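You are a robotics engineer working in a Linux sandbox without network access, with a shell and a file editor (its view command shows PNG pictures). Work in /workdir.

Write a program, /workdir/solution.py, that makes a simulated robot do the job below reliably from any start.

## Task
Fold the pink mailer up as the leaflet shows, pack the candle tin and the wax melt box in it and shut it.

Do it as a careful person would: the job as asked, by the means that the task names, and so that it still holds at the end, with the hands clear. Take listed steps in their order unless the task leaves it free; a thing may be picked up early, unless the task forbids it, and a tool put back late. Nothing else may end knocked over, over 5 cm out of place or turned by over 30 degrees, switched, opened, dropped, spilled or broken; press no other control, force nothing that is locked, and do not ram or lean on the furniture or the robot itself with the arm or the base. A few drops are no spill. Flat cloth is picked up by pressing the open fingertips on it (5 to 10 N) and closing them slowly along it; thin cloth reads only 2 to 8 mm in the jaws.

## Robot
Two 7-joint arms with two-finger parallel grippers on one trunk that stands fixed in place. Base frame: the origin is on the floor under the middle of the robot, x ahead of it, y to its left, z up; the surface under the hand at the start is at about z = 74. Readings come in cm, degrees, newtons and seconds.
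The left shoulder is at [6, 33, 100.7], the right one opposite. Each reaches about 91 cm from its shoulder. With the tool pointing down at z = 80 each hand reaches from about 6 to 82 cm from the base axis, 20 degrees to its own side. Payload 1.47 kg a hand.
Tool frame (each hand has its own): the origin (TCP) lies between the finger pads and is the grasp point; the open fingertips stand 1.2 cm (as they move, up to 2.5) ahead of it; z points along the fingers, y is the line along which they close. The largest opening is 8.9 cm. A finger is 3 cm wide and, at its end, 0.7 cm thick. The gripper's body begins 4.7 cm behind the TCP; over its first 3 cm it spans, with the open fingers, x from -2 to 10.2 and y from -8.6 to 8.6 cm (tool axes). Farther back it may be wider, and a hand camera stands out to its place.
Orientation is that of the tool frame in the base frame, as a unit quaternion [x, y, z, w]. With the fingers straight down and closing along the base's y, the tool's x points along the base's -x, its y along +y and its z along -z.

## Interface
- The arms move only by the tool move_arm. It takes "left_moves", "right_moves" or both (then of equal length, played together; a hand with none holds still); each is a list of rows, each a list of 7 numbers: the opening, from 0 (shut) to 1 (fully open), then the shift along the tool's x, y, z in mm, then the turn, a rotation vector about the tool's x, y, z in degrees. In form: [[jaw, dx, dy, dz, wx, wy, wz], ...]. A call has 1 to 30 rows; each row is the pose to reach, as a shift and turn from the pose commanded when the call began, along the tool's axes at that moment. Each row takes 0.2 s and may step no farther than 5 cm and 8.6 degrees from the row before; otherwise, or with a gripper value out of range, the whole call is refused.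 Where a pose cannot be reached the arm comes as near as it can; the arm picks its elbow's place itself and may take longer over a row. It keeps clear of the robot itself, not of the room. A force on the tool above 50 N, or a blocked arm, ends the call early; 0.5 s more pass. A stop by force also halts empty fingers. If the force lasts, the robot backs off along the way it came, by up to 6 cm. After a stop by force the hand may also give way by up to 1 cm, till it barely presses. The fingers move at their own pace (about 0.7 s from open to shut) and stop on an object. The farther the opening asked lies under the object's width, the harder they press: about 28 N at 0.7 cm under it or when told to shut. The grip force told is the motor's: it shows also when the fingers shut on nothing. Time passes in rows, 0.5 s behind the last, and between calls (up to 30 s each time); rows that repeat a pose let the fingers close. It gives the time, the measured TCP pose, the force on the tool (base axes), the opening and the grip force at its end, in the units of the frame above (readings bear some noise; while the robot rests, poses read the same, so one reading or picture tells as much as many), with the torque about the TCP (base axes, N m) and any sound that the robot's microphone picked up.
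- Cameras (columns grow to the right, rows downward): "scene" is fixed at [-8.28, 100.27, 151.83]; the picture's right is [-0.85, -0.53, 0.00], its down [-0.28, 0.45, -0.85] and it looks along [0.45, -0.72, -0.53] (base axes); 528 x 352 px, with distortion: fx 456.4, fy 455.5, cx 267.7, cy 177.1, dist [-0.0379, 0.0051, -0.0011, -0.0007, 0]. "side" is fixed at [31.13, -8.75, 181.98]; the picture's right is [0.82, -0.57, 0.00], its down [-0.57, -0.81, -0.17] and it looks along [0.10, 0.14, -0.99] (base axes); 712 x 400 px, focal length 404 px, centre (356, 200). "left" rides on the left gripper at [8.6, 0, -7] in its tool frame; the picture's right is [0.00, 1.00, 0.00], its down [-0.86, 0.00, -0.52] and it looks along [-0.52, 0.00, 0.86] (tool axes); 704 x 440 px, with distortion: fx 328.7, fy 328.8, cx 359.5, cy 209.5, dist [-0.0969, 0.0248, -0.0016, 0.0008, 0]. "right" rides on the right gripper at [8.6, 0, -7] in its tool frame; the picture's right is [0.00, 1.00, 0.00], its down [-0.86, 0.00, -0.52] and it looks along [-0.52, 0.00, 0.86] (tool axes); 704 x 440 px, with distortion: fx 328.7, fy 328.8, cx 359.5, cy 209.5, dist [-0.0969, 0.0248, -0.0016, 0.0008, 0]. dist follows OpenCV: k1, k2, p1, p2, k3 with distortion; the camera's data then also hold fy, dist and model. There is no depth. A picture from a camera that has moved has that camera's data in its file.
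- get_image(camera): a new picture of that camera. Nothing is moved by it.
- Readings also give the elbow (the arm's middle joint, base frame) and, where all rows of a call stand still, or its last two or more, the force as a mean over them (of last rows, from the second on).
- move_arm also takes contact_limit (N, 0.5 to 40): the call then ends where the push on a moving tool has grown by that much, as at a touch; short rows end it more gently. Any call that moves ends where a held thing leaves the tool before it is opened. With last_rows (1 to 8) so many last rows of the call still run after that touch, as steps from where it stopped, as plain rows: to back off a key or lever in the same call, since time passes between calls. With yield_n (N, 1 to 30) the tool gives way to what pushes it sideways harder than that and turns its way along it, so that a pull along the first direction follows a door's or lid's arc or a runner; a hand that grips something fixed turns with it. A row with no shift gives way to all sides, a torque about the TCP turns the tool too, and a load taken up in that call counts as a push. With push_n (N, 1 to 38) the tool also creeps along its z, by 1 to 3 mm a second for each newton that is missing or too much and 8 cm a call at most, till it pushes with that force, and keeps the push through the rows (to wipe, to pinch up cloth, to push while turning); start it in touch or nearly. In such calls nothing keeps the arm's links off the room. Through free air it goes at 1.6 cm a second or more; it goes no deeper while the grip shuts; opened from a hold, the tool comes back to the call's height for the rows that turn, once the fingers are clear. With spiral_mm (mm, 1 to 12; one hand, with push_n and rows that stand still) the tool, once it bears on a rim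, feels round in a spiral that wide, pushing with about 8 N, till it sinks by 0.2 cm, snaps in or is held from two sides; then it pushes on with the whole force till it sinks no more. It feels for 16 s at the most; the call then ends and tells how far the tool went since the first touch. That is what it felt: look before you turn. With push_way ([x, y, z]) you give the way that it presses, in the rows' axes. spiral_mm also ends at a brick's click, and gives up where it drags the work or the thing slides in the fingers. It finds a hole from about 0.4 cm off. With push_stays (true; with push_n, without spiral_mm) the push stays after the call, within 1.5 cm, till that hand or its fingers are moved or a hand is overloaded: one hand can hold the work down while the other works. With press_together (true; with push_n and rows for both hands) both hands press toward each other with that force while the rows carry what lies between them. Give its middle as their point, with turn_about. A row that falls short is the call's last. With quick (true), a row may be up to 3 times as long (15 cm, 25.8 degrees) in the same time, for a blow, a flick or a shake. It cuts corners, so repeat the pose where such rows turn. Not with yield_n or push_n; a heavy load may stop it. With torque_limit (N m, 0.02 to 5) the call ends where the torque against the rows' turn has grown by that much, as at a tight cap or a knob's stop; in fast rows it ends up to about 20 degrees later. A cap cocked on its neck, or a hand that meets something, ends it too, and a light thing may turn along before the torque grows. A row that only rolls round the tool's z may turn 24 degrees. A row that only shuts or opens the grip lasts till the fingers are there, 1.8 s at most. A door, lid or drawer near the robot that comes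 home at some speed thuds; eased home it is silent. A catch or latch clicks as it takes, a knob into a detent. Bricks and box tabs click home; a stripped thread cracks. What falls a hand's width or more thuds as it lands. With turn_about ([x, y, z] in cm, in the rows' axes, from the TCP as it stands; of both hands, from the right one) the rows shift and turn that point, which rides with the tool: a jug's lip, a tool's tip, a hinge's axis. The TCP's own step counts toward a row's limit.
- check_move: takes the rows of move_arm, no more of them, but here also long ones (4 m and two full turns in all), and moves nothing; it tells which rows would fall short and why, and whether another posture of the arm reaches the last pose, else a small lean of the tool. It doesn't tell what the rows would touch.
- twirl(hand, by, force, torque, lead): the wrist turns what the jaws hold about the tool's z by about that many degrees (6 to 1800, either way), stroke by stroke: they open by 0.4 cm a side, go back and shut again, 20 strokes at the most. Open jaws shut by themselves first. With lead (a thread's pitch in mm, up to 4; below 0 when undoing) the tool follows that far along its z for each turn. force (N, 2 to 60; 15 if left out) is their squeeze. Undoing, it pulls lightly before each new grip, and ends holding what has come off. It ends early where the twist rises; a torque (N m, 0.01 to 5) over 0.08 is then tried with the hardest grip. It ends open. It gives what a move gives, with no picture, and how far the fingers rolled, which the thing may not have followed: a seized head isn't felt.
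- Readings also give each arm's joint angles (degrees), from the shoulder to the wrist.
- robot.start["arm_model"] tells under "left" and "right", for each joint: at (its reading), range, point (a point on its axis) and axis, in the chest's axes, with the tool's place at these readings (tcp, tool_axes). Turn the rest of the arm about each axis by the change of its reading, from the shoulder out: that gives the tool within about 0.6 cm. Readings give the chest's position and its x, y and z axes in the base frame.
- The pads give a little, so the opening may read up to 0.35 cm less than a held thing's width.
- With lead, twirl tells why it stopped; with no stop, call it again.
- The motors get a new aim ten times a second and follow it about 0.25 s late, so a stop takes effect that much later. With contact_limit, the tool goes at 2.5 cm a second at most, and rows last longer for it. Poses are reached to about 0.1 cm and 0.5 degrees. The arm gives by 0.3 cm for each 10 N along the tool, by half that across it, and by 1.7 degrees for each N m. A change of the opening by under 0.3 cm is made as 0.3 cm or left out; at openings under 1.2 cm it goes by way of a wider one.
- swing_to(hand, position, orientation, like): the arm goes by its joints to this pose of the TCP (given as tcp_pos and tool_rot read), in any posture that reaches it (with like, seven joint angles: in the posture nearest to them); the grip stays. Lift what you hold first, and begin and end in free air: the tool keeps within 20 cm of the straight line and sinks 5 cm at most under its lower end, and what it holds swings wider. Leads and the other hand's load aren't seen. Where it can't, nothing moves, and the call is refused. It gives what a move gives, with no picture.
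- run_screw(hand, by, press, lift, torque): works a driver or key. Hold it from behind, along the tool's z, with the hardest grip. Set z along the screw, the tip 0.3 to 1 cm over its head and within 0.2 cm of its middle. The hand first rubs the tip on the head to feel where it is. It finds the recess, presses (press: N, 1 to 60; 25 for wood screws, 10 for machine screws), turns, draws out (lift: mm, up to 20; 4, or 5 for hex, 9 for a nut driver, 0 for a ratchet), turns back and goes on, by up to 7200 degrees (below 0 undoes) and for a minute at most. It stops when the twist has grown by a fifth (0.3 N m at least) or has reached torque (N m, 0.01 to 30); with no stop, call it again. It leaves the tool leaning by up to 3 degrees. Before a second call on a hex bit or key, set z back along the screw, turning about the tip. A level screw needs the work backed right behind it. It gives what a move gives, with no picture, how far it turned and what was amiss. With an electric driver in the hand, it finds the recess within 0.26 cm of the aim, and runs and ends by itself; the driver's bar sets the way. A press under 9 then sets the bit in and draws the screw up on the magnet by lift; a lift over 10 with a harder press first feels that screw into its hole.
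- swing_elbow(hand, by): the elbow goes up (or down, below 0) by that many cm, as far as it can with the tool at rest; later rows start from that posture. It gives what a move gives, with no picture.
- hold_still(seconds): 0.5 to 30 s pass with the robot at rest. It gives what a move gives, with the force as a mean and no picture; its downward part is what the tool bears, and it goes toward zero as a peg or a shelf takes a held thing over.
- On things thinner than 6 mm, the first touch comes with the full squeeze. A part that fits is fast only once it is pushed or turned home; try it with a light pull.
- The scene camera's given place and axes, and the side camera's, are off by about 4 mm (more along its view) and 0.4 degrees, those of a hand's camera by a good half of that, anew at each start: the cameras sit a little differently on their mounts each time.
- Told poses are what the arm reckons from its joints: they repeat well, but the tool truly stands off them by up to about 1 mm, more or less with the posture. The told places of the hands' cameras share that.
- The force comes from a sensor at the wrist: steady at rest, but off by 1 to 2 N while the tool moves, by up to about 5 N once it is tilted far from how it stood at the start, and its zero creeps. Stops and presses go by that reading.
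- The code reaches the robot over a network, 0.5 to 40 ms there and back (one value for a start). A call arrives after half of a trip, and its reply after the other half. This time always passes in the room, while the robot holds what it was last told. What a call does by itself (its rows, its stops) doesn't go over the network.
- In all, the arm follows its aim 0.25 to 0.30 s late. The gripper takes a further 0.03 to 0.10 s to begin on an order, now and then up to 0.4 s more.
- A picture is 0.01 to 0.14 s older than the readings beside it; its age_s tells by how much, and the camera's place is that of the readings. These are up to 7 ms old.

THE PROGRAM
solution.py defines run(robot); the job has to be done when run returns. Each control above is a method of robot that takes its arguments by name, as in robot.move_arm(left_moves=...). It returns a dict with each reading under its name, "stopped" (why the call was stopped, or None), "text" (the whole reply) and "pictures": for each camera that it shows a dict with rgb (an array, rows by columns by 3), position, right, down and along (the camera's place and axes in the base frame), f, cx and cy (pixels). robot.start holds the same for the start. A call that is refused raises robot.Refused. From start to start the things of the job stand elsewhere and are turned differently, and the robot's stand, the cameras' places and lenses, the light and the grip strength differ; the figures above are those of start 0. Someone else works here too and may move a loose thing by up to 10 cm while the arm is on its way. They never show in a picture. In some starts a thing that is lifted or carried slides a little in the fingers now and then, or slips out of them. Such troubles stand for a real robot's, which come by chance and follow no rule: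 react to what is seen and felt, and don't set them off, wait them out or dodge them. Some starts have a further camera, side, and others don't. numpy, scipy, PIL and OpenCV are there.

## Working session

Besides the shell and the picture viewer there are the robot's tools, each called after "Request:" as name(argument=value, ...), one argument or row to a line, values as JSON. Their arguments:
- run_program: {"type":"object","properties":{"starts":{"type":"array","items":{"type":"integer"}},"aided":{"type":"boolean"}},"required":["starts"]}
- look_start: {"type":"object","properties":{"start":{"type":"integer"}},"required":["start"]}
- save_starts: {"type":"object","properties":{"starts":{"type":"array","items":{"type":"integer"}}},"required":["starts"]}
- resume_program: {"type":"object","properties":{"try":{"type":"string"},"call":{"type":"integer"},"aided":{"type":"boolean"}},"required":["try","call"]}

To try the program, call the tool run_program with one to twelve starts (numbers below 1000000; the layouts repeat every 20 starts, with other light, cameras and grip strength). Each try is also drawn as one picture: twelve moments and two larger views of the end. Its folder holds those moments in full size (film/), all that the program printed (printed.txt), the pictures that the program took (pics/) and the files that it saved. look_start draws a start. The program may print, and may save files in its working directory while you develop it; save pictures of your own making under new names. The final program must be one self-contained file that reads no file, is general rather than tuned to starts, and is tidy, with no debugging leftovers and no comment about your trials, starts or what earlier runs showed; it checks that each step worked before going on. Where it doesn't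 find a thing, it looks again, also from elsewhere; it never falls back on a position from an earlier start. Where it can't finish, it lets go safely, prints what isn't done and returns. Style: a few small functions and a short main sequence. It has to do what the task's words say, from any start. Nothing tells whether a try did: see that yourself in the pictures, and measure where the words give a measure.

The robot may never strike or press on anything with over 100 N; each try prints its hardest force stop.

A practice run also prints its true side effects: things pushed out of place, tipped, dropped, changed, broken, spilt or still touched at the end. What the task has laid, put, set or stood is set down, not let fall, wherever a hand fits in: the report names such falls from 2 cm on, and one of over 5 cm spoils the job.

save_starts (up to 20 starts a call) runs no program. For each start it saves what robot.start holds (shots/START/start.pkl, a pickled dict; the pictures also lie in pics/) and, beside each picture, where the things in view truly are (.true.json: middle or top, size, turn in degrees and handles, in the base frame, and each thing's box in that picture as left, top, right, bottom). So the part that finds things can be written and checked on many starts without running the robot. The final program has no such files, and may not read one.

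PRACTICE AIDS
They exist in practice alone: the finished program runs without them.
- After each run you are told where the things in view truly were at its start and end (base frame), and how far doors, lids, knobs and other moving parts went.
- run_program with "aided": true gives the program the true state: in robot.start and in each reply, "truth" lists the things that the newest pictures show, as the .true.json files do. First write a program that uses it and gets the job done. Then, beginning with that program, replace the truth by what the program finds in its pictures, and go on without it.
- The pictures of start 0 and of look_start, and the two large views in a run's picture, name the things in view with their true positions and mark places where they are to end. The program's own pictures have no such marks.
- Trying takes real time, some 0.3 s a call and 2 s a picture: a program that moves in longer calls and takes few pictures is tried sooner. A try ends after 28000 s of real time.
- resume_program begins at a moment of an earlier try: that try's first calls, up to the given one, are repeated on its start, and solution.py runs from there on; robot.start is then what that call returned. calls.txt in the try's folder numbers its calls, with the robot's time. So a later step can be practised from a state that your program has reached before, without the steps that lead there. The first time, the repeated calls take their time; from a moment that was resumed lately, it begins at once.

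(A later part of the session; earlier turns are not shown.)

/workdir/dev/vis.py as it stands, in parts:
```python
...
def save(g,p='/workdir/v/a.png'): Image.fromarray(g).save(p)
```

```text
truly, at the start (base frame, cm): pink mailer middle [41.7, 26.0, 74.1], turned -76.0 degrees; candle tin middle [58.6, -13.1, 75.3], turned -72.0 degrees; pink mailer inside top [42.1, 26.1, 74.3], turned -76.0 degrees; wax melt box middle [48.5, -10.5, 75.0], turned 150.0 degrees; pink mailer front wall middle [32.9, 23.7, 74.1], turned to 0.0 degrees (shut 90.0, open 0.0); pink mailer right outer wall middle [44.9, 13.6, 74.1], turned to -0.0 degrees (shut 90.0, open 0.0); pink mailer back wall middle [50.5, 28.2, 74.1], turned to -0.0 degrees (shut 90.0, open 0.0); pink mailer right front ear middle [35.8, 12.6, 74.1], turned to -0.0 degrees (shut 90.0, open 0.0); pink mailer left outer wall middle [38.5, 38.4, 74.1], turned to -0.0 degrees (shut 90.0, open 0.0); pink mailer left front ear middle [30.1, 34.9, 74.1], turned to -0.0 degrees (shut 90.0, open 0.0); pink mailer right back ear middle [53.2, 17.0, 74.1], turned to 0.0 degrees (shut 90.0, open 0.0); pink mailer right wall top middle [45.8, 9.9, 74.1], turned to 0.0 degrees (shut 90.0, open 0.0); pink mailer right inner wall middle [46.7, 6.3, 74.1], turned to 0.0 degrees (shut 90.0, open 0.0); pink mailer left back ear middle [47.5, 39.3, 74.1], turned to 0.0 degrees (shut 90.0, open 0.0); pink mailer left wall top middle [37.5, 42.0, 74.1], turned to 0.0 degrees (shut 90.0, open 0.0); pink mailer lid middle [59.1, 30.5, 74.1], turned to -0.0 degrees (shut 90.0, open 0.0)
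truly, at the end (base frame, cm): pink mailer middle [41.4, 11.7, 74.1], turned -90.0 degrees; candle tin middle [44.0, 17.0, 75.6], turned -11.0 degrees; pink mailer inside top [41.8, 11.7, 74.3], turned -90.0 degrees; wax melt box middle [40.8, 11.0, 75.3], turned -180.0 degrees; pink mailer right wall top middle [41.5, 2.6, 81.1], turned to 86.5 degrees (shut 90.0, open 0.0); pink mailer left wall top middle [41.4, 20.7, 81.1], turned to 87.4 degrees (shut 90.0, open 0.0); pink mailer left lid wing middle [41.5, 19.8, 78.4], turned to 90.4 degrees (shut 90.0, open 0.0); pink mailer right lid wing middle [41.6, 3.6, 78.4], turned to 92.6 degrees (shut 90.0, open 0.0); pink mailer right outer wall middle [41.5, 2.3, 77.6], turned to 89.6 degrees (shut 90.0, open 0.0); pink mailer left outer wall middle [41.4, 21.0, 77.6], turned to 89.6 degrees (shut 90.0, open 0.0); pink mailer right front ear middle [38.3, 2.6, 77.5], turned to 89.5 degrees (shut 90.0, open 0.0); pink mailer left front ear middle [38.2, 20.7, 77.5], turned to 89.5 degrees (shut 90.0, open 0.0); pink mailer right inner wall middle [41.5, 3.0, 77.7], turned to 92.9 degrees (shut 90.0, open 0.0); pink mailer left inner wall middle [41.4, 20.3, 77.7], turned to 92.0 degrees (shut 90.0, open 0.0); pink mailer right back ear middle [44.6, 2.7, 77.4], turned to 89.5 degrees (shut 90.0, open 0.0); pink mailer left back ear middle [44.4, 20.7, 77.4], turned to 89.5 degrees (shut 90.0, open 0.0)
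truly, parts that move: pink mailer front wall turns from 90 (shut) to 0 (open) degrees: 0 at the start, 0 to 137.1 on the way, 89.3 at the end; pink mailer right outer wall turns from 90 (shut) to 0 (open) degrees: -0 at the start, -0.1 to 96.4 on the way, 89.6 at the end; pink mailer back wall turns from 90 (shut) to 0 (open) degrees: -0 at the start, -0 to 136.4 on the way, 90.2 at the end; pink mailer right front ear turns from 90 (shut) to 0 (open) degrees: -0 at the start, -4.6 to 141.5 on the way, 89.5 at the end; pink mailer left outer wall turns from 90 (shut) to 0 (open) degrees: -0 at the start, -0.1 to 90.4 on the way, 89.6 at the end; pink mailer left front ear turns from 90 (shut) to 0 (open) degrees: -0 at the start, -4.6 to 149.9 on the way, 89.5 at the end; pink mailer right back ear turns from 90 (shut) to 0 (open) degrees: 0 at the start, -2.6 to 139.9 on the way, 89.5 at the end; pink mailer right wall top turns from 90 (shut) to 0 (open) degrees: 0 at the start, -0.5 to 89.7 on the way, 86.5 at the end
The mailer is folded, packed and shut.

start 135: the program ran to its end; ended at 832 s after 332 calls; force stops 0; side effects: none; picture: runs/081_start135/film.png
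truly, at the start (base frame, cm): pink mailer middle [53.4, 21.4, 74.1], turned -86.0 degrees; candle tin middle [53.7, -14.2, 75.3], turned -74.0 degrees; pink mailer inside top [53.8, 21.4, 74.3], turned -86.0 degrees; wax melt box middle [66.3, -24.4, 75.0], turned 98.0 degrees; pink mailer left outer wall middle [52.4, 34.2, 74.1], turned to -0.0 degrees (shut 90.0, open 0.0); pink mailer left back ear middle [61.5, 33.6, 74.1], turned to 0.0 degrees (shut 90.0, open 0.0); pink mailer left wall top middle [52.2, 37.9, 74.1], turned to 0.0 degrees (shut 90.0, open 0.0); pink mailer left front ear middle [43.6, 32.2, 74.1], turned to -0.0 degrees (shut 90.0, open 0.0); pink mailer left inner wall middle [51.9, 41.7, 74.1], turned to 0.0 degrees (shut 90.0, open 0.0); pink mailer back wall middle [62.5, 22.1, 74.1], turned to -0.0 degrees (shut 90.0, open 0.0); pink mailer front wall middle [44.4, 20.7, 74.1], turned to 0.0 degrees (shut 90.0, open 0.0); pink mailer left lid wing middle [70.6, 33.5, 74.1], turned to 0.0 degrees (shut 90.0, open 0.0); pink mailer lid middle [71.4, 22.8, 74.1], turned to -0.0 degrees (shut 90.0, open 0.0); pink mailer right inner wall middle [55.0, 1.2, 74.1], turned to 0.0 degrees (shut 90.0, open 0.0); pink mailer right back ear middle [63.2, 10.6, 74.1], turned to 0.0 degrees (shut 90.0, open 0.0); pink mailer right outer wall middle [54.4, 8.6, 74.1], turned to -0.0 degrees (shut 90.0, open 0.0)
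truly, at the end (base frame, cm): pink mailer middle [46.3, 12.5, 74.1], turned -88.0 degrees; candle tin middle [48.7, 18.0, 75.6], turned 42.0 degrees; pink mailer inside top [46.7, 12.5, 74.3], turned -88.0 degrees; wax melt box middle [45.7, 11.9, 75.3], turned -177.0 degrees; pink mailer right wall top middle [46.6, 3.5, 81.1], turned to 86.3 degrees (shut 90.0, open 0.0); pink mailer left wall top middle [45.9, 21.5, 81.1], turned to 86.5 degrees (shut 90.0, open 0.0); pink mailer right lid wing middle [46.6, 4.4, 78.5], turned to 92.8 degrees (shut 90.0, open 0.0); pink mailer left lid wing middle [46.0, 20.7, 78.5], turned to 89.1 degrees (shut 90.0, open 0.0); pink mailer right outer wall middle [46.6, 3.1, 77.6], turned to 89.6 degrees (shut 90.0, open 0.0); pink mailer left outer wall middle [45.9, 21.8, 77.6], turned to 89.6 degrees (shut 90.0, open 0.0); pink mailer right front ear middle [43.5, 3.3, 77.5], turned to 89.5 degrees (shut 90.0, open 0.0); pink mailer right inner wall middle [46.6, 3.8, 77.7], turned to 93.1 degrees (shut 90.0, open 0.0); pink mailer left front ear middle [42.7, 21.4, 77.5], turned to 89.5 degrees (shut 90.0, open 0.0); pink mailer left inner wall middle [45.9, 21.1, 77.7], turned to 92.9 degrees (shut 90.0, open 0.0); pink mailer right back ear middle [49.7, 3.6, 77.4], turned to 89.5 degrees (shut 90.0, open 0.0); pink mailer left back ear middle [49.0, 21.6, 77.4], turned to 89.5 degrees (shut 90.0, open 0.0)
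truly, parts that move: pink mailer left outer wall turns from 90 (shut) to 0 (open) degrees: -0 at the start, -0.2 to 90.4 on the way, 89.6 at the end; pink mailer left back ear turns from 90 (shut) to 0 (open) degrees: 0 at the start, -1.3 to 145.5 on the way, 89.5 at the end; pink mailer left wall top turns from 90 (shut) to 0 (open) degrees: 0 at the start, -0.9 to 88.4 on the way, 86.5 at the end; pink mailer left front ear turns from 90 (shut) to 0 (open) degrees: -0 at the start, -2.1 to 151 on the way, 89.5 at the end; pink mailer left inner wall turns from 90 (shut) to 0 (open) degrees: 0 at the start, 0 to 120.9 on the way, 92.9 at the end; pink mailer back wall turns from 90 (shut) to 0 (open) degrees: -0 at the start, -0.2 to 136.2 on the way, 90 at the end; pink mailer front wall turns from 90 (shut) to 0 (open) degrees: 0 at the start, 0 to 135.5 on the way, 89.3 at the end; pink mailer left lid wing turns from 90 (shut) to 0 (open) degrees: 0 at the start, -1.8 to 157.7 on the way, 89.1 at the end
The mailer is folded, packed and shut.
```

```bash
cd /workdir && python3 - <<'E'
from PIL import Image, ImageDraw
import glob
im=Image.new('RGB',(5*320,4*300))
for k,s in enumerate(range(116,136)):
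    d=glob.glob(f'runs/08[01]_start{s}')[0]
    f=sorted(glob.glob(d+'/pics/*_left.png'))[-1]
    p=Image.open(f).crop((240,110,480,335)).resize((320,300))
    ImageDraw.Draw(p).text((5,5),str(s),fill=(0,0,0))
    im.paste(p,(320*(k%5),300*(k//5)))
im.save('v/ends081.png')
E
for d in runs/08[01]_start*; do echo "$d: $(tr '\n' '|' < $d/printed.txt)"; done
cmp solution.py runs/081_start135/solution.py && echo same
python3 -m pyflakes solution.py 2>&1 | head; grep -n "open(\|truth\|pickle\|print(" solution.py; awk 'length>120' solution.py | wc -l; grep -n "#" solution.py | grep -v "# -----"
```

```text
runs/080_start116: The mailer is folded, packed and shut.|
runs/080_start117: The mailer is folded, packed and shut.|
runs/080_start118: Setback: the tuck flap slipped|The mailer is folded, packed and shut.|
runs/080_start119: Setback: the edge slipped off the pad|The mailer is folded, packed and shut.|
runs/080_start120: The mailer is folded, packed and shut.|
runs/080_start121: The mailer is folded, packed and shut.|
runs/080_start122: The mailer is folded, packed and shut.|
runs/080_start123: The mailer is folded, packed and shut.|
runs/080_start124: The mailer is folded, packed and shut.|
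runs/080_start125: The mailer is folded, packed and shut.|
runs/081_start126: The mailer is folded, packed and shut.|
runs/081_start127: The mailer is folded, packed and shut.|
runs/081_start128: The mailer is folded, packed and shut.|
runs/081_start129: The mailer is folded, packed and shut.|
runs/081_start130: The mailer is folded, packed and shut.|
runs/081_start131: The mailer is folded, packed and shut.|
runs/081_start132: The mailer is folded, packed and shut.|
runs/081_start133: The mailer is folded, packed and shut.|
runs/081_start134: The mailer is folded, packed and shut.|
runs/081_start135: The mailer is folded, packed and shut.|
same
python3.13: No module named pyflakes
969:                print(f'Setback: {trouble}')
1257:        print('The mailer is folded, packed and shut.')
1259:        print(f'Stopping: {trouble}. Not done: {", ".join(todo)}.')
0
183:                rows[h] += [b] * 2 * (count > 3)        # the arm needs a moment to settle after a long way
304:        self.dark = (red < np.log(np.where(self.purple, 42, 66))) & ~self.pink      # mostly the fingers
590:    arms.go('right', ready.by(-10 * R @ Z))     # the jaws narrow first, to fit between table and robot
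619:    # The probing press tells how deep 20 N lie and whether both fingertips bear.
679:        return at.by(max(0, TABLE + 3.3 - at.p[2]) / up[2] * up)        # the fingertips stay off the table
760:            if k % 14 == 7:     # tight pads rub, so a wall that sticks is gripped anew, loosely
848:    headings: tuple     # the hand's yaws to try, from the arm's direction
898:PLATFORM = 16.5     # x up to which the robot's own platform reaches
899:WORK_Y = 12.0       # the mailer is folded here, where both hands reach all of it
912:        self.loose = set()      # the creases whose angles are measured
1179:            arms.lower_elbow('left', 6)     # with the elbow up, this arm would press in a singular posture and jerk
```

View /workdir/v/ends081.png

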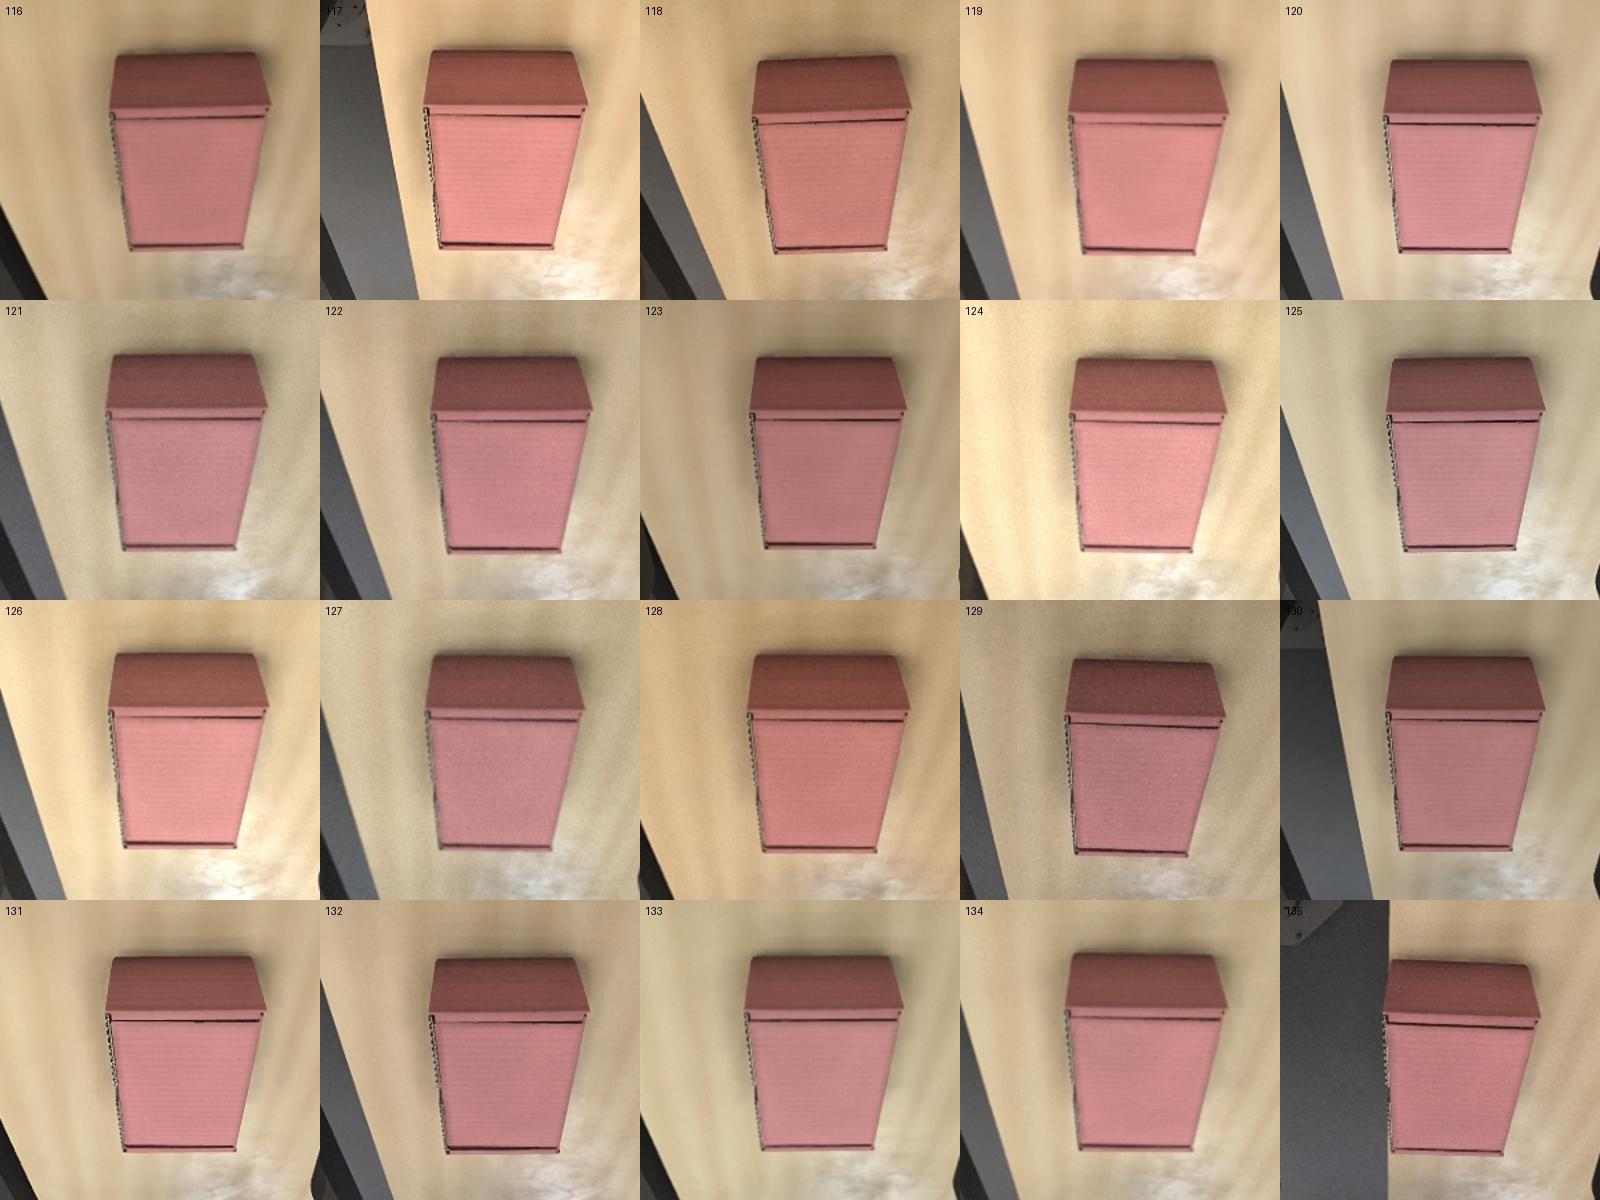

